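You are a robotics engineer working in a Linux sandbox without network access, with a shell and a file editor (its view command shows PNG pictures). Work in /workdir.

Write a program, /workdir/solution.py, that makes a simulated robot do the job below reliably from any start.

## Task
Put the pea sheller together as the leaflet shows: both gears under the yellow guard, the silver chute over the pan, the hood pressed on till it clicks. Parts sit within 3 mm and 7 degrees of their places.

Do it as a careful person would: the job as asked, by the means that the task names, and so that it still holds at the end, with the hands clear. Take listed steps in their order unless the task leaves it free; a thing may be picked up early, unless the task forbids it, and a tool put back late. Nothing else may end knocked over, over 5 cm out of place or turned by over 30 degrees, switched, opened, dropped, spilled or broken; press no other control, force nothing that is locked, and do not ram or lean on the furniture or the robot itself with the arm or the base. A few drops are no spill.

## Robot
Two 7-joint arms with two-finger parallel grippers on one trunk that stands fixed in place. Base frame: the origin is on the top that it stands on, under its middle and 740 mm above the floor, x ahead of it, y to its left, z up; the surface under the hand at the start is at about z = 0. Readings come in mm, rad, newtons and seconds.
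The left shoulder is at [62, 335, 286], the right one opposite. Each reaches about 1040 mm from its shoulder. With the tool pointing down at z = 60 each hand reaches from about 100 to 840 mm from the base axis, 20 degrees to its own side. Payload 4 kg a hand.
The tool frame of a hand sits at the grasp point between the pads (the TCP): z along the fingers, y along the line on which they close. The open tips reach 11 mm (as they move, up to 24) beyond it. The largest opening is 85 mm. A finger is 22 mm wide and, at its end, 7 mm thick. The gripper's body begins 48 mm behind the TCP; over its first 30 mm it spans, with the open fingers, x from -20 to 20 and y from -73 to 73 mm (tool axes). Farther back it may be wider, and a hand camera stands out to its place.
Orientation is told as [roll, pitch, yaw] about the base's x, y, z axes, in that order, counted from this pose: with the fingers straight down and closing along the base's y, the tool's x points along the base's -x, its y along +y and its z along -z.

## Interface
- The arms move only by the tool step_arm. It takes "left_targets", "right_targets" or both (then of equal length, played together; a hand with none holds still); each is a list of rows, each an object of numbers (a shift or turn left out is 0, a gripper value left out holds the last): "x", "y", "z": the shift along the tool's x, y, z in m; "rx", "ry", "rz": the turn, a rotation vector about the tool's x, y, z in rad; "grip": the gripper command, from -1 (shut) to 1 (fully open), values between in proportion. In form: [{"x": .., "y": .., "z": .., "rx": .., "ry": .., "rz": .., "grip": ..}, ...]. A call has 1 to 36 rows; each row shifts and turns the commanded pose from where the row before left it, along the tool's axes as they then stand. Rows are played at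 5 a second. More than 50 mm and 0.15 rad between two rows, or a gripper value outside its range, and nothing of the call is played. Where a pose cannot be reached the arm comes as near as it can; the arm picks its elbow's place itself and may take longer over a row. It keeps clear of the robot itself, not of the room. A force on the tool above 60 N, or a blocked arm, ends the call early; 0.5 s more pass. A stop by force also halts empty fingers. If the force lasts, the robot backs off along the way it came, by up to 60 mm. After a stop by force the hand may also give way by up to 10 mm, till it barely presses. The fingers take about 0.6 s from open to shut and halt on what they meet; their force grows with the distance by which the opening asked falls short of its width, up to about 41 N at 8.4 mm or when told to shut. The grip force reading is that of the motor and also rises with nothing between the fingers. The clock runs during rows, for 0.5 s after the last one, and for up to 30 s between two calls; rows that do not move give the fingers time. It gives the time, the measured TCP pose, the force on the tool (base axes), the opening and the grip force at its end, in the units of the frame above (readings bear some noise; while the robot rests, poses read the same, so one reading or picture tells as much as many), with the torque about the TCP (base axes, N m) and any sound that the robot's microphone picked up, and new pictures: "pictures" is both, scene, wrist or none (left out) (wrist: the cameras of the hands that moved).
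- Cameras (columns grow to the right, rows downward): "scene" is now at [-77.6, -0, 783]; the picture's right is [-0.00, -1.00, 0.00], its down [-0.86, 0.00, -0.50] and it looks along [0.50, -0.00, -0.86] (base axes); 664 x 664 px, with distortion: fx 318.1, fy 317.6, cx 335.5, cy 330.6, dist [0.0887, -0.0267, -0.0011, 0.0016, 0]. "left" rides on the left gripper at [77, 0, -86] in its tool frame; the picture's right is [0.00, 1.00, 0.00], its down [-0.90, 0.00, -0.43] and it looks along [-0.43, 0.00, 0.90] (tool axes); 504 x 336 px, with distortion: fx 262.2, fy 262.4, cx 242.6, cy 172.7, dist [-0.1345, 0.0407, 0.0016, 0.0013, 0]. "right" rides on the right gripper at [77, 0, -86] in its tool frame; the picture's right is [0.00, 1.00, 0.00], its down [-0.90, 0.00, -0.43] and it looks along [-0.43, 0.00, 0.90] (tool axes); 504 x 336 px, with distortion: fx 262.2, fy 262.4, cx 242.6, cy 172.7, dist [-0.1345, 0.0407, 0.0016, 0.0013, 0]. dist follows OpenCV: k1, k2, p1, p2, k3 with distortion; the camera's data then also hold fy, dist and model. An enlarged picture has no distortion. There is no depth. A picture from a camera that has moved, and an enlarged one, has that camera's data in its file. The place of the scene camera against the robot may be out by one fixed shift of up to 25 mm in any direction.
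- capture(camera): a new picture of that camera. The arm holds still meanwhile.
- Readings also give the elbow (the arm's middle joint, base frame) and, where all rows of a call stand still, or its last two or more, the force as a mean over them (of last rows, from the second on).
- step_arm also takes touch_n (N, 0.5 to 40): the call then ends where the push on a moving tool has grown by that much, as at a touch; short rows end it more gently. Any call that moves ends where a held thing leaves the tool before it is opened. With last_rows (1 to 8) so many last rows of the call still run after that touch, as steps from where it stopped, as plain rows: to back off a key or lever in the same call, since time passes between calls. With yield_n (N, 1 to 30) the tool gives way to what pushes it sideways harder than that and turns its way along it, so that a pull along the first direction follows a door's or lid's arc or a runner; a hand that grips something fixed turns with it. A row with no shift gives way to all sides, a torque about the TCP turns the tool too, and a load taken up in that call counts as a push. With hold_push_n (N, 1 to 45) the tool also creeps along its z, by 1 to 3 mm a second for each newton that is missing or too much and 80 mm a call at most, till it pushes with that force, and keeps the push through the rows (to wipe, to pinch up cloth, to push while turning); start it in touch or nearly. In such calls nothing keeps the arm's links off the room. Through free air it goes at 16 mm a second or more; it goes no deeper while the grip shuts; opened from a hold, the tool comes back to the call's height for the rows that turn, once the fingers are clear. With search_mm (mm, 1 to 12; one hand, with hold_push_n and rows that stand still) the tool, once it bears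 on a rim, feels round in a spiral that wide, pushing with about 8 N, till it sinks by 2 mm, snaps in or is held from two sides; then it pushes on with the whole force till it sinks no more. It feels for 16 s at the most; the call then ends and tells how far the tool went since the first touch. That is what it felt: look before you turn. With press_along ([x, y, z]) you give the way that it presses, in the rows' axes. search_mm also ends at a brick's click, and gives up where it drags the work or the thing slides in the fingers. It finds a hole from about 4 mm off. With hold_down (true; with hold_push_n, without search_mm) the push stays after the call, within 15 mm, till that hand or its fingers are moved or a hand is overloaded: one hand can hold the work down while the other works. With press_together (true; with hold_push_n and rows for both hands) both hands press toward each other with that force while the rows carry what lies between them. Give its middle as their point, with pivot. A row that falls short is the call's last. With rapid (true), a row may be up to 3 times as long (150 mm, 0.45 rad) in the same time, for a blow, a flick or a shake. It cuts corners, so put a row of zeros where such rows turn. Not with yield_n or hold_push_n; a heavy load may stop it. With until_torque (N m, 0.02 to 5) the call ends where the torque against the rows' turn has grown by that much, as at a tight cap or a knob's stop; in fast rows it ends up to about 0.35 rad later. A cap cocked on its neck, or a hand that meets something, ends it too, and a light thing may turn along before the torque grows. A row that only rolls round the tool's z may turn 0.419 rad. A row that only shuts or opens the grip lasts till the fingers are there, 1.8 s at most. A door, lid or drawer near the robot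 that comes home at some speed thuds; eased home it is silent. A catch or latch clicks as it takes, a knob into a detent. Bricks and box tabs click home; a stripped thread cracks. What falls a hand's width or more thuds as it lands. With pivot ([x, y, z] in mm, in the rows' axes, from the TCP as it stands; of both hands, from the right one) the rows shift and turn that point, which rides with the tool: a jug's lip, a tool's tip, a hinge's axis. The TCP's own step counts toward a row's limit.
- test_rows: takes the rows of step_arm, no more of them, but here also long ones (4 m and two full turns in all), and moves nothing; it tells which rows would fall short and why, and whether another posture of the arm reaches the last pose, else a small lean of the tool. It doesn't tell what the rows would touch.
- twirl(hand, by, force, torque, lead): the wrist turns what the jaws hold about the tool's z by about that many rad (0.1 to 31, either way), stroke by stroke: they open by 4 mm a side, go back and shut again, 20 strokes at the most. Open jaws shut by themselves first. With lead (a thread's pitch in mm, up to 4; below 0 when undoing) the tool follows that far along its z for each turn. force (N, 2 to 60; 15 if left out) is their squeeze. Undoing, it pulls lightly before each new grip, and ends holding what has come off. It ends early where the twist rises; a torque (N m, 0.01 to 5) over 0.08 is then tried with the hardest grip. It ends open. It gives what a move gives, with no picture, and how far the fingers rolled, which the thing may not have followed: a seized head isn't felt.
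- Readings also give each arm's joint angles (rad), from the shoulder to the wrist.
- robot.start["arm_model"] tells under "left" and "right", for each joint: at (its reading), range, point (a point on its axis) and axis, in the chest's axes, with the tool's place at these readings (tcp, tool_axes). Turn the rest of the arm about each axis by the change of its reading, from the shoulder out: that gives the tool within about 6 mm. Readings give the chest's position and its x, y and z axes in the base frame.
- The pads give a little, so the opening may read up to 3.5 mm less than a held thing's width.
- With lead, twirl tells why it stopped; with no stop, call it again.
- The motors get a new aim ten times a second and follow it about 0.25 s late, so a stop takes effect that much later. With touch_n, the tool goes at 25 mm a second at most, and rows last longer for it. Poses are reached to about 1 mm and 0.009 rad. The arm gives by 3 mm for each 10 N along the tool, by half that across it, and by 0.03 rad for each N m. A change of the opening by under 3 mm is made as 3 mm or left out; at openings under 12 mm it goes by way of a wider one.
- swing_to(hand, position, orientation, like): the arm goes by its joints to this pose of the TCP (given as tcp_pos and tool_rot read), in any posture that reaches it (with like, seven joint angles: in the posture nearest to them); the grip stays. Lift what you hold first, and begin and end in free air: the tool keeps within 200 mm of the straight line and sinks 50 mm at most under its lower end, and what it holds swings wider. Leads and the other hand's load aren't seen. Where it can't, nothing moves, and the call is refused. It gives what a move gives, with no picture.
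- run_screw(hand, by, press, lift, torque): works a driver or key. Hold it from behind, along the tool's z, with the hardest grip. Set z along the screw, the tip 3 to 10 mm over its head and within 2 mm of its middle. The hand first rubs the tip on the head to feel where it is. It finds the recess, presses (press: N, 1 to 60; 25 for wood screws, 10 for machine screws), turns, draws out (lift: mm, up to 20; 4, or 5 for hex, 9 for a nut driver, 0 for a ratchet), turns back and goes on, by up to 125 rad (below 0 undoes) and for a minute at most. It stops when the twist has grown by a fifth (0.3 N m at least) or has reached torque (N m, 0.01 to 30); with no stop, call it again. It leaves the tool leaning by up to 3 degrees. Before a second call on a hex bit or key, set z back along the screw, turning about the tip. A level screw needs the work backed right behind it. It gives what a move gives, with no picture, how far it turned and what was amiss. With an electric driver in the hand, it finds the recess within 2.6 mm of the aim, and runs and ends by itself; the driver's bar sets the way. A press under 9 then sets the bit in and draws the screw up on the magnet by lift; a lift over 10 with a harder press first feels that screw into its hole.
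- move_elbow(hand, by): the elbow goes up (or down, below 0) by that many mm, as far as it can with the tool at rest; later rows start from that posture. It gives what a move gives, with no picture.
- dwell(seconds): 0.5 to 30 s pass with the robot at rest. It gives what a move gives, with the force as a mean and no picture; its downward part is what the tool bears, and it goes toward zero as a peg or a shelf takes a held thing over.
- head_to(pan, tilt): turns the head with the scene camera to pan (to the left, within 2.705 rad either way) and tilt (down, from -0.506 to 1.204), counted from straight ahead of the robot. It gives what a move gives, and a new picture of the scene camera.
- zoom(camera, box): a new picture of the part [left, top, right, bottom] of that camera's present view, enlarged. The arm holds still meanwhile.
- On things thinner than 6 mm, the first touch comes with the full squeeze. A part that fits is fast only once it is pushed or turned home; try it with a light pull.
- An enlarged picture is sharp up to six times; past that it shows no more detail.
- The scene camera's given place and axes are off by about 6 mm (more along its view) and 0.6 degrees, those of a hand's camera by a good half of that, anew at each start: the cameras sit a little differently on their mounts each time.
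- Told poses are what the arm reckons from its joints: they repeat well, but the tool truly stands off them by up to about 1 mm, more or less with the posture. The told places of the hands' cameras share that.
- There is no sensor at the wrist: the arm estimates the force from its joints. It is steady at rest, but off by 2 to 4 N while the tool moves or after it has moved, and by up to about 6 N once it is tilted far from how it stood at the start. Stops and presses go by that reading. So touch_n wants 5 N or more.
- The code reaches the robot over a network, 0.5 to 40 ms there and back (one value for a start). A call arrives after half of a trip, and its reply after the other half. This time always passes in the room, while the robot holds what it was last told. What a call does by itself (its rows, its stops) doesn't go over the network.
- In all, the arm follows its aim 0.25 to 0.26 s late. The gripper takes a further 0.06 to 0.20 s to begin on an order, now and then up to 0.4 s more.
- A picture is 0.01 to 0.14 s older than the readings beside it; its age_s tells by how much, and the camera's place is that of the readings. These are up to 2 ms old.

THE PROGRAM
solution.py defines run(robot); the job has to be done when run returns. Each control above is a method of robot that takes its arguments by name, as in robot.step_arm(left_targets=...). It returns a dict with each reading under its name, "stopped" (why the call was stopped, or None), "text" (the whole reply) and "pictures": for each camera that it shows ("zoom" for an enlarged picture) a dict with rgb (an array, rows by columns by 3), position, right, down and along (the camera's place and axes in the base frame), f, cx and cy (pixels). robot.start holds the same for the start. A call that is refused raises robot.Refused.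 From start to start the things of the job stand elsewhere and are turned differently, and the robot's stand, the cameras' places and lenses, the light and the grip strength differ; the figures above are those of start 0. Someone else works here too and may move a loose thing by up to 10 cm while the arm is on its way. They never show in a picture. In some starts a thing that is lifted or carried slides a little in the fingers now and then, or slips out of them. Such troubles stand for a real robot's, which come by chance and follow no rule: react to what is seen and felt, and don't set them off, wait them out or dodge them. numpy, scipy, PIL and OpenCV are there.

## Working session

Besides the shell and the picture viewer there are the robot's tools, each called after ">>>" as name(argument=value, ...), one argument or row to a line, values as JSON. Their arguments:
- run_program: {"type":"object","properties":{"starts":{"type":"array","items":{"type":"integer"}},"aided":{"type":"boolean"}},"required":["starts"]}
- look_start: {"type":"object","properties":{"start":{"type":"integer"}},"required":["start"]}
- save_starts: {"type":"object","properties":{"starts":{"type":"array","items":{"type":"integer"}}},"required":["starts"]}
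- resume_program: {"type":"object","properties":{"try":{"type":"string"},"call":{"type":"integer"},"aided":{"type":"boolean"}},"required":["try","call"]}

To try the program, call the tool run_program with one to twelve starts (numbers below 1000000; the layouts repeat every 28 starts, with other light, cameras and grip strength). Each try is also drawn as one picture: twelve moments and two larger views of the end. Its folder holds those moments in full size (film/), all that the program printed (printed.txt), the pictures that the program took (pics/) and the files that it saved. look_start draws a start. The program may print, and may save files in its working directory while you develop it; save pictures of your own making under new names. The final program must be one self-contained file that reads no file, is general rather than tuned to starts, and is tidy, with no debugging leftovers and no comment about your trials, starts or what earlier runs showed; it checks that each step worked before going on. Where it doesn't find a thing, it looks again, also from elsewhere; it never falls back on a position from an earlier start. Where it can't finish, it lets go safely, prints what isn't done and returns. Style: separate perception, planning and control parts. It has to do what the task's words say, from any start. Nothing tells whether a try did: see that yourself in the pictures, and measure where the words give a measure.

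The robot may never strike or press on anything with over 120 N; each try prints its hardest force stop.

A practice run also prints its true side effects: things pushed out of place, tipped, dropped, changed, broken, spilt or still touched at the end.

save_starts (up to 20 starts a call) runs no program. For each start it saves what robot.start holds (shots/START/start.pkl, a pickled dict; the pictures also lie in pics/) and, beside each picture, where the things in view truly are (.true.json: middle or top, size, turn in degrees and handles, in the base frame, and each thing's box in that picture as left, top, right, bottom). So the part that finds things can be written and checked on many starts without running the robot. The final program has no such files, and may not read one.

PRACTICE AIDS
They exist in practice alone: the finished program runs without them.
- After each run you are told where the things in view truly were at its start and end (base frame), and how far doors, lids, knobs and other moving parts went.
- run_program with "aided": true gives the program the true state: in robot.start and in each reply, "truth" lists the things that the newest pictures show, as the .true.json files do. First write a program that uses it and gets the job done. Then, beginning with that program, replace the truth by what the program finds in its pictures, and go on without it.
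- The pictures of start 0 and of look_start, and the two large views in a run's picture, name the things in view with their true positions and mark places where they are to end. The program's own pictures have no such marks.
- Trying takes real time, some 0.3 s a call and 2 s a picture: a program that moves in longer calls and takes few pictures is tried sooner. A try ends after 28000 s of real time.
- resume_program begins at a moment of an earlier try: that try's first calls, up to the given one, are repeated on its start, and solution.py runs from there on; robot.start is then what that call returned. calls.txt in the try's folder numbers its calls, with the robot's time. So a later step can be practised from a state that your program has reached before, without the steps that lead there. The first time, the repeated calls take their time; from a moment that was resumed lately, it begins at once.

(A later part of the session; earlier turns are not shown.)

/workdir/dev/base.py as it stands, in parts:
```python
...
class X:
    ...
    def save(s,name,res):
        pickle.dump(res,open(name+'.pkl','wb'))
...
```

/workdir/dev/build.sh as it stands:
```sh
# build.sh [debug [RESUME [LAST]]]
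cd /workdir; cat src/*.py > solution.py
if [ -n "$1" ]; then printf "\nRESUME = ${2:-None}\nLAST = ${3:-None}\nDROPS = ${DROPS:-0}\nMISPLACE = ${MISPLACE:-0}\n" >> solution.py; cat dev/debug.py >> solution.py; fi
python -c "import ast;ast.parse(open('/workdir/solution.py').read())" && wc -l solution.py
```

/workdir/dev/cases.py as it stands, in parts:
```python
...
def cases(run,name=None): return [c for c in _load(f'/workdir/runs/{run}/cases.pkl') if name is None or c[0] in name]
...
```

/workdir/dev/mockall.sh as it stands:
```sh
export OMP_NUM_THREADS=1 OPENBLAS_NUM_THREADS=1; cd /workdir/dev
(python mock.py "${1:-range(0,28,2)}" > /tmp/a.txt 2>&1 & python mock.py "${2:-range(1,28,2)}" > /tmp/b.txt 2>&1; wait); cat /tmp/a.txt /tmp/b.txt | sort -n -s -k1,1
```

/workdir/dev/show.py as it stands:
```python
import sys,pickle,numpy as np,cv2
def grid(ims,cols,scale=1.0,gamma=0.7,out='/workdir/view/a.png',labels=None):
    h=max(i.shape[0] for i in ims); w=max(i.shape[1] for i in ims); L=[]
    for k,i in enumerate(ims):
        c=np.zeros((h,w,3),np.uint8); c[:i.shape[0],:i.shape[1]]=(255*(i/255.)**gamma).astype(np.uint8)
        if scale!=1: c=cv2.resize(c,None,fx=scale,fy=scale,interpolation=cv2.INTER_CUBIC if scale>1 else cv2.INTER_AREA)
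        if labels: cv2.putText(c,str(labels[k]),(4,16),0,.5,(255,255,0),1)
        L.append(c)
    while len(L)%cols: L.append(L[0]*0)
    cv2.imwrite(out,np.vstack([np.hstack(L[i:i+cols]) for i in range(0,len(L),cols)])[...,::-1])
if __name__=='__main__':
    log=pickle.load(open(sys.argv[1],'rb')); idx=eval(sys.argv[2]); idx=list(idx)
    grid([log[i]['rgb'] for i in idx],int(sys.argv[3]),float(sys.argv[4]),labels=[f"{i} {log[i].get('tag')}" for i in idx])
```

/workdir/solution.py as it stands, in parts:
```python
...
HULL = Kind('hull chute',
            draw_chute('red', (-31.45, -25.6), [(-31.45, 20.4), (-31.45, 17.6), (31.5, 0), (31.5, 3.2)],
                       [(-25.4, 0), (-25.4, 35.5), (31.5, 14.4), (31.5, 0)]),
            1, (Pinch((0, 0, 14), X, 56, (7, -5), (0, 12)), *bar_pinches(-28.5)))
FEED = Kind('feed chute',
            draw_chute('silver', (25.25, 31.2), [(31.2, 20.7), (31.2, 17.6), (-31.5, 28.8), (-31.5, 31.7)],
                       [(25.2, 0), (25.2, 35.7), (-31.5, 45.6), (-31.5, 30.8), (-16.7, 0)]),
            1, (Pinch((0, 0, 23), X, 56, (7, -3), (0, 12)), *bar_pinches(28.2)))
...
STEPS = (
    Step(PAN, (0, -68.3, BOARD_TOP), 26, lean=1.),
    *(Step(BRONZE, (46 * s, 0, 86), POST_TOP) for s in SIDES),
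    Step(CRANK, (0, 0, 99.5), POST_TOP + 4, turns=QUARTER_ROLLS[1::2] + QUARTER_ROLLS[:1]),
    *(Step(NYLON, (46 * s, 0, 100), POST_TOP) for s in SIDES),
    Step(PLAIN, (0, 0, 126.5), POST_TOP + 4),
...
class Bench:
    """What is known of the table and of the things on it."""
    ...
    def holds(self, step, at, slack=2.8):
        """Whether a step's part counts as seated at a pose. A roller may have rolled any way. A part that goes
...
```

```bash
cd /workdir; cat dev/lib.py | head -40; cat dev/cases.py; sed -n 1,75p dev/debug.py | cut -c1-220
```

```text
import sys,glob,pickle,json,time; sys.path.insert(0,'/workdir/dev')
import os
src=''.join(open(f).read() for f in sorted(glob.glob('/workdir/src/*.py')))
open('/tmp/all_src.py','w').write(src)
exec(compile(src,'/tmp/all_src.py','exec'))
from show import grid
np.set_printoptions(precision=2,suppress=True,linewidth=200)
import lib
from lib import *
lib.RESUME=lib.LAST=None
exec(open('/workdir/dev/debug.py').read().split('class _Spy')[0],lib.__dict__)
_load=lib._load
def cases(run,name=None): return [c for c in _load(f'/workdir/runs/{run}/cases.pkl') if name is None or c[0] in name]
def draw(v,items,s=1,hiders=False,size=None):
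    if size: s=size/v.rgb.shape[1]
    im=cv2.resize((255*(v.rgb/255.)**.75).astype(np.uint8),None,fx=s,fy=s,interpolation=cv2.INTER_CUBIC if s>=1 else cv2.INTER_AREA)
    if hiders: items=[(b.shape,b.pose,'',(0,255,255)) for b in v.hiders]+list(items)
    for sh,T,lab,*col in items:
        if T is None: continue
        p,_=sh.edges_seen(apply(inverse(T),v.eye),900); p=apply(T,p); p=p[apply(inverse(v.camera),p)[:,2]>5]
        if not col and len(p): p=p[v.shows(p)]
        for u in (v.pixels(p)+.5)*s-.5:
            if np.abs(u).max()<9000: cv2.circle(im,(int(u[0]*16),int(u[1]*16)),8,col[0] if col else (255,0,255),-1,cv2.LINE_AA,4)
        if lab: cv2.putText(im,lab,(4,16),0,.5,(255,255,0),1,cv2.LINE_AA)
    return im
def show(c,run='',**k):
    name,n,a,r,t=c; lab=f'{run[4:]} #{n} {name[-6:]} '
    if name in('overview','all_round'): return [draw(a[0],[],**k)]
    if name=='discover_leaflet': return [draw(a[0],[(LEAFLET.shape,r,lab)],**k)]
    if name=='calibrate': return [draw(View(v.rgb,v.f,v.middle,v.camera@r[1],v.hiders),[(FRAME.shape,r[0],lab)],**k) for v in a[0]]
    return [draw(a[0],[(getattr(a[1],'shape',a[1]),r.pose,lab+f'{r.score:.2f}')],**k)]
if __name__=='__main__':
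    ims=[]
    for spec in sys.argv[2:]:
        run,_,cond=spec.partition(':'); run=os.path.basename(glob.glob(f'/workdir/runs/{run}')[-1])
        for c in cases(run):
            name,n=c[:2]; kind=getattr(c[2][1],'name','') if len(c[2])>1 else ''; score=getattr(c[3],'score',1)
            if not cond or eval(cond): ims+=show(c,run,**eval(f'dict({sys.argv[1]})'))
    grid(ims,min(len(ims),max(1,1560//ims[0].shape[1])),1,gamma=1)


# ======================= development wrapper (not part of the final program) =======================
import pickle, time, os, traceback, builtins
np.set_printoptions(precision=2, suppress=True, linewidth=220)
_KINDS = {k.name: k for k in PARTS + (REST, LEAFLET, FRAME)}
class _P(pickle.Pickler):
    def persistent_id(self, o):
        if isinstance(o, Kind): return ('kind', o.name)
        if isinstance(o, Shape):
            for k in _KINDS.values():
                if k.shape is o: return ('shape', k.name)
            if o is HEAD_POST: return ('post', 0)
            return _MADE.get(id(o))
class _U(pickle.Unpickler):
    def find_class(self, m, n): return globals()[n] if n in ('View', 'Body', 'Thing', 'Sighting', 'Load') else super().find_class(m, n)
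    def persistent_load(self, p):
        return {'kind': lambda n: _KINDS[n], 'shape': lambda n: _KINDS[n].shape, 'post': lambda n: HEAD_POST, 'hand': draw_hand, 'limb': draw_limb}[p[0]](p[1])
_MADE = {}
def _track(tag, f):
    def g(n):
        s = f(n); _MADE[id(s)] = (tag, n); return s
    return g
draw_hand, draw_limb = _track('hand', draw_hand), _track('limb', draw_limb)
def _plain(o):
    if isinstance(o, View): return ('View', o.rgb, o.f, o.middle, o.camera, [_plain(h) for h in o.hiders], o.light)
    if isinstance(o, Body): return ('Body', o.shape, o.pose, o.blur, getattr(o, 'kind', None), getattr(o, 'astray', False))
    if isinstance(o, Sighting): return ('Sighting', o.pose, o.score, o.shown, o.colours)
    if isinstance(o, (list, tuple)): return ('List', [_plain(x) for x in o])
    return None if callable(o) else o
def _back(o):
    if not isinstance(o, tuple): return o
    if o[0] == 'View': return View(*o[1:5], [_back(h) for h in o[5]], o[6])
    if o[0] == 'Body': return Thing(*o[1:])
    if o[0] == 'Sighting': return Sighting(*o[1:])
    return [_back(x) for x in o[1]]
def _load(path):
    with open(path, 'rb') as f:
        while True:
            try: yield _back(_U(f).load())
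            except (EOFError, pickle.UnpicklingError): return
class _Spy:
    def __init__(s, robot):
        s.r, s.start, s.Refused, s.n, s.t, s.truth = robot, robot.start, robot.Refused, 0, 0, []
        s.log, s.cases, s.calls = open('log.txt', 'w'), open('cases.pkl', 'wb'), open('calls.pkl', 'wb')
        pickle.dump(robot.start, open('start.pkl', 'wb'))
    def say(s, *a): builtins.print(f'{s.t:6.1f} #{s.n:<3d}', *a, file=s.log, flush=True)
    def case(s, *a): _P(s.cases).dump(_plain(a)); s.cases.flush()
    def __getattr__(s, name):
        def call(**kw):
            try: r = getattr(s.r, name)(**kw)
            except s.Refused as e:
                s.n += 1; s.say('   REFUSED', name, str(e)[:200]); raise
            s.n += 1; s.t = r.get('t', s.t)
            if name not in ('zoom', 'test_rows'): s.truth = []
            if r.get('pictures') and 'truth' in r: s.truth = s.truth + [t for t in r['truth'] if t['centre'] not in [u['centre'] for u in s.truth]]
            pickle.dump((s.n, name, kw, {k: v for k, v in r.items() if k != 'pictures'}), s.calls); s.calls.flush()
            if name == 'test_rows' and 'fall short' in r['text']: s.say('   test:', r['text'][:150])
            if r.get('stopped'): s.say('   STOP', r['stopped'], [(k, r[k]) for k in r if k.endswith('_force') and 'grip' not in k and k[:4] in str(kw)[:8]])
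            extra = {k: v for k, v in r.items() if not k.startswith(('left', 'right', 'chest', 'head', 'every row')) and 'of its own' not in k and k not in ('t', 'text', 'stopped', 'truth', 'pictures')}
            if extra: s.say('   EXTRA', str(extra)[:260])
            return r
        return call
    def near(s, kind, at):
        name = 'roller hood' if kind is HOOD else kind.name; c = apply(at, kind.shape.centre)
        T = [t for t in s.truth if t['name'] == name]
        if not T: return ''
        t = min(T, key=lambda t: np.linalg.norm(t['centre'] - c))
        return f"err {c - t['centre']} yaw {(np.degrees(yaw_of(at)) - t['yaw'] + 90) % 180 - 90:.1f} tilt {np.degrees(np.arccos(np.clip(at[2, 2], -1, 1))):.1f}/{t['tilt']}"
_read = Arm.read
Arm.read = lambda a, reply: (_read(a, reply), setattr(a, 'force', np.array(reply[a.name + '_force'], float)))[0]
_run = run
def run(robot):
    spy = _Spy(robot); G = globals(); depth = [0]
    G['print'] = lambda *a: spy.say('PRINT', *a)
```

```bash
cd /workdir; time sh dev/mockall.sh 2>&1 | cut -c1-110
```

```text
0 sim 474 cpu 36 calls 195 tests 66 sw 12 pea p:r0 bronz:r0 bronz:l0 crank:r12 nylon:l0 nylon:l0 plain:r29*33/
1 sim 426 cpu 18 calls 171 tests 58 sw 10 pea p:l0 bronz:r0 bronz:r0 crank:r5 nylon:r0 nylon:r0 plain:r11 pres
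2 sim 432 cpu 10 calls 171 tests 59 sw 11 pea p:l0 bronz:r0 bronz:r0 crank:r12 nylon:r0 nylon:l0 plain:r0 pres
3 sim 470 cpu 17 calls 193 tests 66 sw 12 pea p:r0 bronz:r0 bronz:l0 crank:r22*22/0 crank:r12 nylon:l0 nylon:l
4 sim 431 cpu 16 calls 190 tests 64 sw 10 pea p:r0 bronz:r0 bronz:r0*0/0p1 bronz:r0 crank:r22*22/0 crank:r5 ny
5 sim 466 cpu 36 calls 195 tests 68 sw 14 pea p:r0 bronz:r0 bronz:l0 crank:r22*22/0 crank:r5 nylon:l0 nylon:l0
6 sim 443 cpu 18 calls 182 tests 62 sw 11 pea p:r0 bronz:r0 bronz:l11 crank:r12 nylon:l0 nylon:l0 plain:r0*0/0
7 sim 398 cpu 10 calls 168 tests 57 sw 9 pea p:r0 bronz:r0 bronz:r0 crank:l12 nylon:r0 nylon:r0 plain:r3 press
8 sim 471 cpu 14 calls 185 tests 63 sw 12 pea p:r0 bronz:r0 bronz:l0 crank:r22*22/0 crank:r5 nylon:l0 nylon:l0
9 sim 458 cpu 14 calls 186 tests 66 sw 15 pea p:r22 bronz:l0 bronz:r0 crank:r12 nylon:l0 nylon:r0 plain:l11 pr
10 sim 463 cpu 14 calls 193 tests 65 sw 11 pea p:r0 bronz:l0 bronz:r0 crank:r5 nylon:r0 nylon:l0*0/0p1 nylon:l
11 sim 425 cpu 10 calls 173 tests 61 sw 13 pea p:l0 bronz:r0 bronz:l0 crank:r12 nylon:l0 nylon:l0 plain:l0 pre
12 sim 496 cpu 33 calls 198 tests 68 sw 12 pea p:r0 bronz:r0 bronz:l0 crank:r12 nylon:r0 nylon:l0 plain:r44*44
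13 sim 400 cpu 7 calls 169 tests 58 sw 10 pea p:r0 bronz:l0 bronz:r0 crank:r12 nylon:r0 nylon:l0 plain:l11 pre
14 sim 416 cpu 7 calls 170 tests 58 sw 10 pea p:r0 bronz:r0 bronz:l0 crank:r12 nylon:r0 nylon:l0 plain:l11 pre
15 sim 456 cpu 12 calls 191 tests 65 sw 11 pea p:r0 bronz:r0 bronz:r0 crank:r22*22/0 crank:r5 nylon:l0 nylon:r
16 sim 474 cpu 15 calls 203 tests 67 sw 10 pea p:r0 bronz:r0 bronz:r11 crank:r22*22/0 crank:r5 nylon:r0 nylon:
17 sim 424 cpu 9 calls 179 tests 60 sw 9 pea p:l33p2 bronz:l0 bronz:r0 crank:r33*33/0 crank:r5 nylon:r0 nylon:
18 sim 447 cpu 9 calls 182 tests 65 sw 14 pea p:r0 bronz:l0 bronz:l0 crank:r12 nylon:l0 nylon:l11 plain:r44*44
19 sim 487 cpu 10 calls 205 tests 69 sw 12 pea p:r0 bronz:r0 bronz:l0 crank:r22*22/0 crank:r5 nylon:r0 nylon:l
20 sim 430 cpu 11 calls 180 tests 61 sw 10 pea p:l0 bronz:r0 bronz:r0 crank:r33*33/0p2 crank:r5 nylon:r0 nylon
21 sim 440 cpu 13 calls 180 tests 62 sw 11 pea p:l11 bronz:r0 bronz:r0 crank:r12 nylon:r0 nylon:r0 plain:l0 pr
22 sim 402 cpu 6 calls 170 tests 58 sw 10 pea p:r0 bronz:l0 bronz:r0 crank:r12 nylon:l0 nylon:r0 plain:r0 pres
23 sim 447 cpu 13 calls 183 tests 61 sw 10 pea p:r0 bronz:r0 bronz:l0 crank:r22*22/0 crank:r5 nylon:l0 nylon:l
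24 sim 461 cpu 9 calls 192 tests 66 sw 12 pea p:r33p2 bronz:r0 bronz:l0 crank:r22*22/0 crank:r5 nylon:l0 nylon
25 sim 421 cpu 6 calls 171 tests 60 sw 12 pea p:r0 bronz:l0 bronz:l0 crank:r12 nylon:r0 nylon:r0 plain:r0 pres
26 sim 471 cpu 7 calls 193 tests 65 sw 11 pea p:r0 bronz:r0 bronz:r0 crank:r22*22/0 crank:r5 nylon:l0 nylon:l0
27 sim 432 cpu 8 calls 182 tests 62 sw 11 pea p:l0 bronz:r0 bronz:l0 crank:r22*22/0 crank:r12 nylon:r0 nylon:r
real	3m30.326s
user	6m32.095s
sys	0m0.445s
```

```bash
cd /workdir; cat > dev/t48.py <<'E'
"""Would the seat check pass each chute sighting on record?"""
from cases import *
import collections
n=collections.Counter()
for d in sorted(glob.glob('/workdir/runs/04[34]*')):
    run=os.path.basename(d)
    for name,k,a,r,t in cases(run,('locate_seated',)):
        if a[1] not in (HULL,FEED): continue
        step=[s for s in STEPS if s.kind is a[1]][0]
        b=Bench.__new__(Bench); b.seat=lambda s,at=a[2]:at
        ok=b.holds(step,r.pose,3.5); n[a[1].name,bool(ok)]+=1
        if not ok: print(run,k,a[1].name,round(r.score,2))
print(n)
E
cd dev; python t48.py; cd ..; sh dev/build.sh; grep -c "_Spy" solution.py; awk 'length>120' solution.py | wc -l; cp solution.py /tmp/solution_047.py
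```

```text
044_start309 254 hull chute 0.93
Counter({('feed chute', True): 24, ('hull chute', True): 23, ('hull chute', False): 1})
2947 solution.py
0
0
```

>>> run_program(
  starts=[316,317,318,319,320,321,322,323,324,325,326,327],
)

```text
start 316: the program ran to its end; ended at 525 s after 325 calls; force stops 0; side effects: none; picture: runs/047_start316/film.png
truly, at the start (base frame, mm): pea pan middle [760.0, -273.0, 17.0], turned 33.0 degrees; bronze bearing middle [318.0, -99.0, 7.0], turned -75.0 degrees; bronze bearing middle [290.0, -258.0, 7.0], turned -5.0 degrees; nylon bearing middle [333.0, 148.0, 13.0], turned 36.0 degrees; nylon bearing middle [485.0, 158.0, 13.0], turned -100.0 degrees; pressure block middle [254.0, -128.0, 10.0], turned 6.0 degrees; pressure block middle [364.0, -210.0, 10.0], turned -91.0 degrees; crank roller middle [854.0, -118.0, 11.0], turned -1.0 degrees; plain roller middle [730.0, 66.0, 13.0], turned 160.0 degrees; feed chute middle [99.0, -182.0, 23.0], turned 11.0 degrees; hull chute middle [164.0, 192.0, 18.0], turned 52.0 degrees; gear guard middle [485.0, -181.0, 38.0], turned 156.0 degrees; roller hood middle [915.0, 97.0, 16.0], turned 13.0 degrees
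truly, at the end (base frame, mm): pea pan middle [491.0, -98.0, 35.0], turned -180.0 degrees; bronze bearing middle [444.0, -30.0, 93.0], turned 0.0 degrees; bronze bearing middle [536.0, -30.0, 93.0], turned 0.0 degrees; nylon bearing middle [444.0, -30.0, 113.0], turned 0.0 degrees; nylon bearing middle [536.0, -30.0, 113.0], turned 180.0 degrees; pressure block middle [444.0, -30.0, 137.0], turned 0.0 degrees; pressure block middle [536.0, -30.0, 137.0], turned 180.0 degrees; crank roller middle [505.0, -30.0, 74.0], turned 0.0 degrees; plain roller middle [482.0, -31.0, 126.0], turned 0.0 degrees; feed chute middle [491.0, -85.0, 107.0], turned 0.0 degrees; hull chute middle [489.0, 25.0, 102.0], turned 0.0 degrees; gear guard middle [418.0, -30.0, 110.0], turned 0.0 degrees; roller hood middle [490.0, -30.0, 154.0], turned 0.0 degrees
The pea sheller is put together, and its hood has clicked.

start 317: the program ran to its end; ended at 855 s after 519 calls; force stops 0; side effects: none; picture: runs/047_start317/film.png
truly, at the start (base frame, mm): pea pan middle [741.0, 96.0, 17.0], turned -28.0 degrees; bronze bearing middle [453.0, 159.0, 7.0], turned 157.0 degrees; bronze bearing middle [285.0, -84.0, 7.0], turned -90.0 degrees; nylon bearing middle [307.0, 183.0, 13.0], turned 15.0 degrees; nylon bearing middle [341.0, 32.0, 13.0], turned 7.0 degrees; pressure block middle [141.0, 132.0, 10.0], turned 62.0 degrees; pressure block middle [324.0, -19.0, 10.0], turned -131.0 degrees; crank roller middle [772.0, -252.0, 11.0], turned -27.0 degrees; plain roller middle [642.0, -25.0, 13.0], turned -95.0 degrees; feed chute middle [200.0, -112.0, 23.0], turned 105.0 degrees; hull chute middle [179.0, 33.0, 18.0], turned -98.0 degrees; gear guard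 middle [379.0, -177.0, 38.0], turned -59.0 degrees; roller hood middle [893.0, -41.0, 16.0], turned -55.0 degrees
truly, at the end (base frame, mm): pea pan middle [490.0, -98.0, 35.0], turned 0.0 degrees; bronze bearing middle [444.0, -30.0, 93.0], turned 180.0 degrees; bronze bearing middle [536.0, -30.0, 93.0], turned 0.0 degrees; nylon bearing middle [536.0, -30.0, 113.0], turned 0.0 degrees; nylon bearing middle [444.0, -30.0, 113.0], turned 0.0 degrees; pressure block middle [444.0, -30.0, 137.0], turned -180.0 degrees; crank roller middle [508.0, -30.0, 74.0], turned 0.0 degrees; plain roller middle [481.0, -30.0, 126.0], turned 0.0 degrees; feed chute middle [490.0, -85.0, 107.0], turned 0.0 degrees; hull chute middle [490.0, 25.0, 102.0], turned 0.0 degrees; gear guard middle [419.0, -30.0, 110.0], turned 0.0 degrees; roller hood middle [490.0, -30.0, 154.0], turned 0.0 degrees
Setback: the feed chute slipped out of the fingers.
Setback: the gear guard slipped out of the fingers.
The pea sheller is put together, and its hood has clicked.

start 318: the program ran to its end; ended at 548 s after 346 calls; force stops 0; side effects: none; picture: runs/047_start318/film.png
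truly, at the start (base frame, mm): pea pan middle [551.0, -242.0, 17.0], turned -46.0 degrees; bronze bearing middle [325.0, 68.0, 7.0], turned 128.0 degrees; bronze bearing middle [126.0, 84.0, 7.0], turned -106.0 degrees; nylon bearing middle [198.0, 100.0, 13.0], turned 22.0 degrees; nylon bearing middle [30.0, -228.0, 13.0], turned -113.0 degrees; pressure block middle [293.0, 4.0, 10.0], turned 111.0 degrees; pressure block middle [123.0, -175.0, 10.0], turned -1.0 degrees; crank roller middle [755.0, -193.0, 11.0], turned -9.0 degrees; plain roller middle [634.0, 67.0, 13.0], turned 149.0 degrees; feed chute middle [369.0, -235.0, 23.0], turned -91.0 degrees; hull chute middle [182.0, -44.0, 18.0], turned 2.0 degrees; gear guard middle [490.0, 128.0, 38.0], turned -57.0 degrees; roller hood middle [998.0, -75.0, 16.0], turned -70.0 degrees
truly, at the end (base frame, mm): pea pan middle [490.0, -97.0, 35.0], turned 0.0 degrees; bronze bearing middle [444.0, -30.0, 93.0], turned 180.0 degrees; bronze bearing middle [536.0, -30.0, 93.0], turned -180.0 degrees; nylon bearing middle [444.0, -30.0, 113.0], turned 0.0 degrees; nylon bearing middle [536.0, -30.0, 113.0], turned 180.0 degrees; pressure block middle [444.0, -30.0, 137.0], turned 180.0 degrees; pressure block middle [536.0, -30.0, 137.0], turned 0.0 degrees; crank roller middle [506.0, -30.0, 74.0], turned 0.0 degrees; plain roller middle [482.0, -31.0, 126.0], turned 0.0 degrees; feed chute middle [491.0, -85.0, 107.0], turned 0.0 degrees; hull chute middle [490.0, 25.0, 102.0], turned 0.0 degrees; gear guard middle [419.0, -29.0, 110.0], turned 0.0 degrees; roller hood middle [490.0, -30.0, 154.0], turned 180.0 degrees
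The pea sheller is put together, and its hood has clicked.

start 319: the program ran to its end; ended at 553 s after 357 calls; force stops 0; side effects: none; picture: runs/047_start319/film.png
truly, at the start (base frame, mm): pea pan middle [678.0, 106.0, 17.0], turned -105.0 degrees; bronze bearing middle [513.0, -319.0, 7.0], turned 21.0 degrees; bronze bearing middle [328.0, 59.0, 7.0], turned -35.0 degrees; nylon bearing middle [195.0, -130.0, 13.0], turned 71.0 degrees; nylon bearing middle [137.0, -74.0, 13.0], turned -171.0 degrees; pressure block middle [492.0, -263.0, 10.0], turned 162.0 degrees; pressure block middle [270.0, -173.0, 10.0], turned 12.0 degrees; crank roller middle [744.0, -121.0, 11.0], turned -16.0 degrees; plain roller middle [450.0, 92.0, 13.0], turned -150.0 degrees; feed chute middle [257.0, -23.0, 23.0], turned 84.0 degrees; hull chute middle [121.0, 87.0, 18.0], turned 34.0 degrees; gear guard middle [264.0, 114.0, 38.0], turned 24.0 degrees; roller hood middle [888.0, 50.0, 16.0], turned 142.0 degrees
truly, at the end (base frame, mm): pea pan middle [490.0, -99.0, 35.0], turned -180.0 degrees; bronze bearing middle [444.0, -30.0, 93.0], turned 0.0 degrees; bronze bearing middle [536.0, -30.0, 93.0], turned 0.0 degrees; pressure block middle [444.0, -30.0, 137.0], turned 180.0 degrees; pressure block middle [536.0, -29.0, 137.0], turned -1.0 degrees; crank roller middle [507.0, -30.0, 74.0], turned 0.0 degrees; plain roller middle [482.0, -30.0, 126.0], turned 0.0 degrees; feed chute middle [491.0, -85.0, 107.0], turned 0.0 degrees; hull chute middle [491.0, 25.0, 102.0], turned 0.0 degrees; gear guard middle [418.0, -30.0, 110.0], turned 0.0 degrees; roller hood middle [490.0, -30.0, 154.0], turned -180.0 degrees
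Setback: the left hand fell short of where it was sent.
Setback: the pea pan is not where it was seen.
Setback: the fingers did not close on the bronze bearing.
The pea sheller is put together, and its hood has clicked.

start 320: the program ran to its end; ended at 599 s after 360 calls; force stops 0; side effects: none; picture: runs/047_start320/film.png
truly, at the start (base frame, mm): pea pan middle [584.0, -292.0, 17.0], turned 24.0 degrees; bronze bearing middle [569.0, -207.0, 7.0], turned -171.0 degrees; bronze bearing middle [406.0, 167.0, 7.0], turned -62.0 degrees; nylon bearing middle [310.0, 170.0, 13.0], turned 88.0 degrees; nylon bearing middle [185.0, 45.0, 13.0], turned -87.0 degrees; pressure block middle [200.0, -224.0, 10.0], turned 102.0 degrees; pressure block middle [534.0, 145.0, 10.0], turned -12.0 degrees; crank roller middle [836.0, -207.0, 11.0], turned 20.0 degrees; plain roller middle [958.0, 14.0, 13.0], turned 108.0 degrees; feed chute middle [56.0, -142.0, 23.0], turned 42.0 degrees; hull chute middle [394.0, -244.0, 18.0], turned 143.0 degrees; gear guard middle [523.0, 83.0, 38.0], turned 5.0 degrees; roller hood middle [710.0, 129.0, 16.0], turned -28.0 degrees
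truly, at the end (base frame, mm): pea pan middle [490.0, -97.0, 35.0], turned 0.0 degrees; bronze bearing middle [444.0, -30.0, 93.0], turned -180.0 degrees; bronze bearing middle [536.0, -30.0, 93.0], turned 0.0 degrees; nylon bearing middle [536.0, -30.0, 113.0], turned 0.0 degrees; nylon bearing middle [444.0, -30.0, 113.0], turned 0.0 degrees; pressure block middle [536.0, -30.0, 137.0], turned 180.0 degrees; pressure block middle [444.0, -30.0, 137.0], turned 0.0 degrees; crank roller middle [508.0, -30.0, 74.0], turned 0.0 degrees; plain roller middle [481.0, -30.0, 126.0], turned 0.0 degrees; feed chute middle [490.0, -85.0, 107.0], turned 0.0 degrees; hull chute middle [489.0, 25.0, 102.0], turned 0.0 degrees; gear guard middle [419.0, -30.0, 110.0], turned 0.0 degrees; roller hood middle [490.0, -30.0, 154.0], turned 0.0 degrees
The pea sheller is put together, and its hood has clicked.

start 321: the program ran to its end; ended at 446 s after 294 calls; force stops 0; side effects: none; picture: runs/047_start321/film.png
truly, at the start (base frame, mm): pea pan middle [488.0, -283.0, 17.0], turned -7.0 degrees; bronze bearing middle [48.0, -98.0, 7.0], turned -29.0 degrees; bronze bearing middle [536.0, -193.0, 7.0], turned -155.0 degrees; nylon bearing middle [284.0, -197.0, 13.0], turned 60.0 degrees; nylon bearing middle [157.0, 111.0, 13.0], turned 63.0 degrees; pressure block middle [191.0, 50.0, 10.0], turned 41.0 degrees; pressure block middle [396.0, 76.0, 10.0], turned -70.0 degrees; crank roller middle [778.0, -226.0, 11.0], turned 24.0 degrees; plain roller middle [720.0, 89.0, 13.0], turned -153.0 degrees; feed chute middle [182.0, -276.0, 23.0], turned -1.0 degrees; hull chute middle [444.0, 155.0, 18.0], turned -12.0 degrees; gear guard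 middle [373.0, -240.0, 38.0], turned -34.0 degrees; roller hood middle [863.0, 22.0, 16.0], turned 139.0 degrees; roller rest middle [690.0, -10.0, 14.0], turned 0.0 degrees
truly, at the end (base frame, mm): pea pan middle [441.0, -98.0, 35.0], turned 0.0 degrees; bronze bearing middle [486.0, -30.0, 93.0], turned 180.0 degrees; nylon bearing middle [486.0, -30.0, 113.0], turned 0.0 degrees; pressure block middle [486.0, -30.0, 137.0], turned 1.0 degrees; crank roller middle [458.0, -30.0, 74.0], turned 0.0 degrees; plain roller middle [432.0, -31.0, 126.0], turned 0.0 degrees; feed chute middle [440.0, -85.0, 107.0], turned 0.0 degrees; hull chute middle [440.0, 25.0, 102.0], turned 0.0 degrees; gear guard middle [369.0, -30.0, 110.0], turned 0.0 degrees; roller hood middle [440.0, -30.0, 154.0], turned 180.0 degrees
The pea sheller is put together, and its hood has clicked.

start 322: the program ran to its end; ended at 736 s after 460 calls; force stops 0; side effects: none; picture: runs/047_start322/film.png
truly, at the start (base frame, mm): pea pan middle [495.0, -285.0, 17.0], turned -179.0 degrees; bronze bearing middle [370.0, -236.0, 7.0], turned 89.0 degrees; bronze bearing middle [524.0, 98.0, 7.0], turned -129.0 degrees; nylon bearing middle [392.0, 120.0, 13.0], turned -59.0 degrees; nylon bearing middle [435.0, -206.0, 13.0], turned -46.0 degrees; pressure block middle [116.0, 10.0, 10.0], turned 83.0 degrees; pressure block middle [348.0, 73.0, 10.0], turned 81.0 degrees; crank roller middle [818.0, -189.0, 11.0], turned 34.0 degrees; plain roller middle [756.0, 130.0, 13.0], turned -8.0 degrees; feed chute middle [273.0, -20.0, 23.0], turned -175.0 degrees; hull chute middle [251.0, -189.0, 18.0], turned 113.0 degrees; gear guard middle [298.0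, 129.0, 38.0], turned -68.0 degrees; roller hood middle [868.0, 27.0, 16.0], turned 88.0 degrees
truly, at the end (base frame, mm): pea pan middle [490.0, -97.0, 35.0], turned 180.0 degrees; bronze bearing middle [444.0, -30.0, 93.0], turned 0.0 degrees; bronze bearing middle [536.0, -30.0, 93.0], turned -180.0 degrees; nylon bearing middle [536.0, -30.0, 113.0], turned 0.0 degrees; nylon bearing middle [444.0, -30.0, 113.0], turned 0.0 degrees; pressure block middle [444.0, -30.0, 137.0], turned 0.0 degrees; crank roller middle [507.0, -30.0, 74.0], turned 0.0 degrees; plain roller middle [482.0, -30.0, 126.0], turned 0.0 degrees; feed chute middle [490.0, -85.0, 107.0], turned 0.0 degrees; hull chute middle [490.0, 25.0, 102.0], turned 0.0 degrees; gear guard middle [419.0, -30.0, 110.0], turned 0.0 degrees; roller hood middle [490.0, -30.0, 154.0], turned -180.0 degrees
Setback: the pressure block is not where it was seen.
Setback: the pressure block is not where it was seen.
The pea sheller is put together, and its hood has clicked.

start 323: the program ran to its end; ended at 586 s after 384 calls; force stops 0; side effects: none; picture: runs/047_start323/film.png
truly, at the start (base frame, mm): pea pan middle [689.0, -196.0, 17.0], turned -180.0 degrees; bronze bearing middle [311.0, -68.0, 7.0], turned 27.0 degrees; bronze bearing middle [288.0, -145.0, 7.0], turned -154.0 degrees; nylon bearing middle [599.0, -195.0, 13.0], turned -38.0 degrees; nylon bearing middle [411.0, 192.0, 13.0], turned 145.0 degrees; pressure block middle [477.0, 95.0, 10.0], turned 96.0 degrees; pressure block middle [261.0, -27.0, 10.0], turned -119.0 degrees; crank roller middle [856.0, -134.0, 11.0], turned -13.0 degrees; plain roller middle [777.0, 30.0, 13.0], turned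 -177.0 degrees; feed chute middle [270.0, 259.0, 23.0], turned 155.0 degrees; hull chute middle [184.0, 122.0, 18.0], turned -69.0 degrees; gear guard middle [392.0, -247.0, 38.0], turned -175.0 degrees; roller hood middle [930.0, -24.0, 16.0], turned 5.0 degrees
truly, at the end (base frame, mm): pea pan middle [490.0, -97.0, 35.0], turned 180.0 degrees; bronze bearing middle [444.0, -30.0, 93.0], turned 0.0 degrees; bronze bearing middle [536.0, -30.0, 93.0], turned -180.0 degrees; nylon bearing middle [536.0, -29.0, 113.0], turned 0.0 degrees; nylon bearing middle [444.0, -30.0, 113.0], turned 180.0 degrees; pressure block middle [536.0, -30.0, 137.0], turned 180.0 degrees; pressure block middle [444.0, -30.0, 137.0], turned -180.0 degrees; crank roller middle [507.0, -30.0, 74.0], turned 0.0 degrees; plain roller middle [482.0, -30.0, 126.0], turned 0.0 degrees; feed chute middle [491.0, -85.0, 107.0], turned 0.0 degrees; hull chute middle [490.0, 25.0, 102.0], turned 0.0 degrees; gear guard middle [419.0, -30.0, 110.0], turned 0.0 degrees; roller hood middle [490.0, -30.0, 154.0], turned 0.0 degrees
Setback: the crank roller slipped out of the fingers.
Setback: the hood slipped out of the fingers.
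The pea sheller is put together, and its hood has clicked.

start 324: the program ran to its end; ended at 569 s after 354 calls; force stops 0; side effects: none; picture: runs/047_start324/film.png
truly, at the start (base frame, mm): pea pan middle [674.0, -106.0, 17.0], turned 4.0 degrees; bronze bearing middle [260.0, -68.0, 7.0], turned 83.0 degrees; bronze bearing middle [454.0, -250.0, 7.0], turned 176.0 degrees; nylon bearing middle [365.0, 86.0, 13.0], turned -94.0 degrees; nylon bearing middle [116.0, 1.0, 13.0], turned 178.0 degrees; pressure block middle [588.0, 127.0, 10.0], turned 133.0 degrees; pressure block middle [174.0, 144.0, 10.0], turned -100.0 degrees; crank roller middle [865.0, -183.0, 11.0], turned -10.0 degrees; plain roller middle [899.0, 8.0, 13.0], turned -48.0 degrees; feed chute middle [106.0, -150.0, 23.0], turned 43.0 degrees; hull chute middle [279.0, -244.0, 18.0], turned 172.0 degrees; gear guard middle [255.0, 9.0, 38.0], turned 170.0 degrees; roller hood middle [686.0, 94.0, 16.0], turned -166.0 degrees
truly, at the end (base frame, mm): pea pan middle [491.0, -97.0, 35.0], turned 0.0 degrees; bronze bearing middle [536.0, -30.0, 93.0], turned 0.0 degrees; bronze bearing middle [444.0, -30.0, 93.0], turned 180.0 degrees; nylon bearing middle [444.0, -30.0, 113.0], turned -180.0 degrees; pressure block middle [536.0, -30.0, 137.0], turned -180.0 degrees; pressure block middle [444.0, -30.0, 137.0], turned -180.0 degrees; plain roller middle [482.0, -30.0, 126.0], turned 0.0 degrees; feed chute middle [489.0, -85.0, 107.0], turned 0.0 degrees; hull chute middle [490.0, 25.0, 102.0], turned 0.0 degrees; gear guard middle [418.0, -30.0, 110.0], turned 0.0 degrees; roller hood middle [490.0, -30.0, 154.0], turned 180.0 degrees
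The pea sheller is put together, and its hood has clicked.

start 325: the program ran to its end; ended at 500 s after 324 calls; force stops 0; side effects: none; picture: runs/047_start325/film.png
truly, at the start (base frame, mm): pea pan middle [845.0, 114.0, 17.0], turned -168.0 degrees; bronze bearing middle [463.0, 123.0, 7.0], turned -66.0 degrees; bronze bearing middle [348.0, -336.0, 7.0], turned 148.0 degrees; nylon bearing middle [351.0, -228.0, 13.0], turned 95.0 degrees; nylon bearing middle [183.0, 45.0, 13.0], turned 118.0 degrees; pressure block middle [567.0, -242.0, 10.0], turned -84.0 degrees; pressure block middle [449.0, -245.0, 10.0], turned -43.0 degrees; crank roller middle [867.0, -151.0, 11.0], turned -27.0 degrees; plain roller middle [691.0, -171.0, 13.0], turned 76.0 degrees; feed chute middle [56.0, -137.0, 23.0], turned 37.0 degrees; hull chute middle [221.0, -44.0, 18.0], turned 5.0 degrees; gear guard middle [398.0, 122.0, 38.0], turned -167.0 degrees; roller hood middle [691.0, 97.0, 16.0], turned 46.0 degrees
truly, at the end (base frame, mm): pea pan middle [491.0, -98.0, 35.0], turned 180.0 degrees; bronze bearing middle [444.0, -29.0, 93.0], turned 0.0 degrees; bronze bearing middle [536.0, -30.0, 93.0], turned -180.0 degrees; nylon bearing middle [444.0, -30.0, 113.0], turned 180.0 degrees; pressure block middle [536.0, -29.0, 137.0], turned 0.0 degrees; pressure block middle [444.0, -30.0, 137.0], turned 0.0 degrees; crank roller middle [507.0, -30.0, 74.0], turned 0.0 degrees; plain roller middle [483.0, -29.0, 126.0], turned 0.0 degrees; feed chute middle [489.0, -85.0, 107.0], turned 0.0 degrees; hull chute middle [491.0, 25.0, 102.0], turned 0.0 degrees; gear guard middle [418.0, -30.0, 110.0], turned 0.0 degrees; roller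 hood middle [490.0, -30.0, 154.0], turned 0.0 degrees
Setback: the fingers touched something at the feed chute.
The pea sheller is put together, and its hood has clicked.

start 326: the program ran to its end; ended at 524 s after 329 calls; force stops 0; side effects: none; picture: runs/047_start326/film.png
truly, at the start (base frame, mm): pea pan middle [511.0, 106.0, 17.0], turned 60.0 degrees; bronze bearing middle [263.0, 34.0, 7.0], turned -41.0 degrees; bronze bearing middle [390.0, 240.0, 7.0], turned 140.0 degrees; nylon bearing middle [421.0, 133.0, 13.0], turned -145.0 degrees; nylon bearing middle [349.0, -55.0, 13.0], turned -157.0 degrees; pressure block middle [153.0, 83.0, 10.0], turned 140.0 degrees; pressure block middle [372.0, 83.0, 10.0], turned -159.0 degrees; crank roller middle [751.0, -152.0, 11.0], turned -34.0 degrees; plain roller middle [919.0, -24.0, 13.0], turned -158.0 degrees; feed chute middle [230.0, -312.0, 23.0], turned 73.0 degrees; hull chute middle [189.0, -55.0, 18.0], turned -11.0 degrees; gear guard middle [239.0, 150.0, 38.0], turned 120.0 degrees; roller hood middle [778.0, 90.0, 16.0], turned -90.0 degrees
truly, at the end (base frame, mm): pea pan middle [491.0, -98.0, 35.0], turned 0.0 degrees; bronze bearing middle [536.0, -30.0, 93.0], turned 0.0 degrees; bronze bearing middle [444.0, -30.0, 93.0], turned 180.0 degrees; nylon bearing middle [444.0, -30.0, 113.0], turned -180.0 degrees; nylon bearing middle [536.0, -30.0, 113.0], turned -180.0 degrees; pressure block middle [444.0, -30.0, 137.0], turned 180.0 degrees; crank roller middle [507.0, -30.0, 74.0], turned 0.0 degrees; plain roller middle [482.0, -30.0, 126.0], turned 0.0 degrees; feed chute middle [491.0, -85.0, 107.0], turned 0.0 degrees; hull chute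 middle [489.0, 26.0, 108.0], turned 0.0 degrees; gear guard middle [418.0, -30.0, 110.0], turned 0.0 degrees; roller hood middle [490.0, -30.0, 154.0], turned 0.0 degrees
The pea sheller is put together, and its hood has clicked.

start 327: the program ran to its end; ended at 641 s after 405 calls; force stops 0; side effects: none; picture: runs/047_start327/film.png
truly, at the start (base frame, mm): pea pan middle [639.0, -235.0, 17.0], turned -88.0 degrees; bronze bearing middle [271.0, -180.0, 7.0], turned 177.0 degrees; bronze bearing middle [325.0, -192.0, 7.0], turned 23.0 degrees; nylon bearing middle [301.0, 44.0, 13.0], turned 83.0 degrees; nylon bearing middle [154.0, -203.0, 13.0], turned 0.0 degrees; pressure block middle [130.0, -289.0, 10.0], turned 39.0 degrees; pressure block middle [483.0, 108.0, 10.0], turned -109.0 degrees; crank roller middle [851.0, -145.0, 11.0], turned 9.0 degrees; plain roller middle [824.0, 37.0, 13.0], turned -162.0 degrees; feed chute middle [99.0, 80.0, 23.0], turned 83.0 degrees; hull chute middle [275.0, -41.0, 18.0], turned -87.0 degrees; gear guard middle [175.0, 36.0, 38.0], turned 167.0 degrees; roller hood middle [656.0, 99.0, 16.0], turned 2.0 degrees
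truly, at the end (base frame, mm): pea pan middle [490.0, -99.0, 35.0], turned 0.0 degrees; bronze bearing middle [536.0, -30.0, 93.0], turned 180.0 degrees; bronze bearing middle [444.0, -30.0, 93.0], turned 0.0 degrees; nylon bearing middle [444.0, -30.0, 113.0], turned 0.0 degrees; pressure block middle [444.0, -30.0, 137.0], turned 180.0 degrees; crank roller middle [507.0, -30.0, 74.0], turned 0.0 degrees; plain roller middle [482.0, -29.0, 126.0], turned 0.0 degrees; feed chute middle [490.0, -85.0, 107.0], turned 0.0 degrees; hull chute middle [490.0, 25.0, 102.0], turned 0.0 degrees; gear guard middle [418.0, -30.0, 110.0], turned 0.0 degrees; roller hood middle [490.0, -30.0, 154.0], turned 0.0 degrees
Setback: the hood slipped out of the fingers.
The pea sheller is put together, and its hood has clicked.
```

```bash
cd /workdir; ls runs/047_start326/pics | grep png | tr '\n' ' '; sed -n 235,330p runs/047_start326/calls.txt | tr '\n' ';'; python - <<'E'
from PIL import Image,ImageDraw
import glob,os
d='runs/047_start326/pics/'
fs=sorted(glob.glob(d+'*_zoom.png'))
sel=fs[-12:]
s=Image.new('RGB',(504*3,332*4))
for k,f in enumerate(sel):
    i=Image.open(f); i.thumbnail((504,332)); ImageDraw.Draw(i).text((4,4),os.path.basename(f),fill='magenta')
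    s.paste(i,((k%3)*504,(k//3)*332))
s.save('/tmp/m.png')
E
```

```text
000_left.png 000_right.png 000_scene.png 008_zoom.png 009_zoom.png 010_zoom.png 011_zoom.png 015_zoom.png 018_zoom.png 022_zoom.png 025_zoom.png 033_zoom.png 036_zoom.png 040_zoom.png 043_zoom.png 048_zoom.png 049_zoom.png 050_zoom.png 051_zoom.png 056_zoom.png 066_zoom.png 072_zoom.png 081_zoom.png 091_zoom.png 097_zoom.png 102_zoom.png 111_zoom.png 117_zoom.png 125_zoom.png 134_zoom.png 140_zoom.png 148_zoom.png 157_zoom.png 163_zoom.png 166_zoom.png 175_zoom.png 181_zoom.png 189_zoom.png 197_zoom.png 205_zoom.png 214_zoom.png 220_zoom.png 227_zoom.png 236_zoom.png 241_zoom.png 249_zoom.png 258_zoom.png 263_zoom.png 267_zoom.png 276_zoom.png 287_zoom.png 290_zoom.png 298_zoom.png 306_zoom.png 314_zoom.png 320_zoom.png 329_zoom.png 336_zoom.png 344_zoom.png 354_zoom.png 359_zoom.png 235 342.7 s step_arm;236 346.2 s step_arm;237 347.3 s step_arm;238 348.7 s step_arm;239 348.8 s test_rows;240 352.3 s step_arm;241 352.3 s zoom;242 354.1 s step_arm;243 356.9 s step_arm;244 357.8 s step_arm;245 359.8 s step_arm;246 361.2 s step_arm;247 378.8 s step_arm;248 379.5 s swing_to;249 381.0 s step_arm;250 382.9 s step_arm;251 382.9 s zoom;252 383.8 s test_rows;253 389.5 s step_arm;254 389.5 s zoom;255 390.6 s test_rows;256 390.6 s test_rows;257 397.6 s step_arm;258 399.2 s swing_to;259 400.6 s step_arm;260 405.7 s step_arm;261 405.7 s zoom;262 406.1 s test_rows;263 407.1 s step_arm;264 410.6 s step_arm;265 411.7 s step_arm;266 413.1 s step_arm;267 413.1 s test_rows;268 417.5 s step_arm;269 417.5 s zoom;270 420.0 s step_arm;271 422.8 s step_arm;272 423.7 s step_arm;273 425.6 s step_arm;274 427.1 s step_arm;275 429.0 s step_arm;276 429.0 s zoom;277 429.9 s test_rows;278 429.9 s test_rows;279 432.6 s step_arm;280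 434.9 s swing_to;281 438.6 s step_arm;282 438.7 s zoom;283 439.4 s test_rows;284 440.3 s step_arm;285 444.0 s step_arm;286 445.1 s step_arm;287 446.5 s step_arm;288 446.6 s test_rows;289 451.7 s step_arm;290 451.7 s zoom;291 454.6 s step_arm;292 459.4 s step_arm;293 460.7 s step_arm;294 465.0 s step_arm;295 466.5 s step_arm;296 468.4 s step_arm;297 468.4 s zoom;298 470.4 s test_rows;299 470.4 s test_rows;300 474.6 s step_arm;301 476.2 s swing_to;302 477.2 s step_arm;303 480.5 s step_arm;304 480.5 s zoom;305 482.9 s test_rows;306 483.9 s step_arm;307 485.0 s step_arm;308 488.5 s step_arm;309 489.7 s step_arm;310 491.0 s step_arm;311 491.1 s test_rows;312 495.9 s step_arm;313 495.9 s zoom;314 498.5 s step_arm;315 499.8 s step_arm;316 500.9 s step_arm;317 502.5 s step_arm;318 502.5 s zoom;319 504.2 s step_arm;320 504.2 s test_rows;321 505.6 s step_arm;322 508.1 s step_arm;323 511.1 s step_arm;324 514.0 s step_arm;325 515.9 s step_arm;326 517.3 s step_arm;327 517.3 s test_rows;328 521.5 s step_arm;329 523.9 s swing_to;
```

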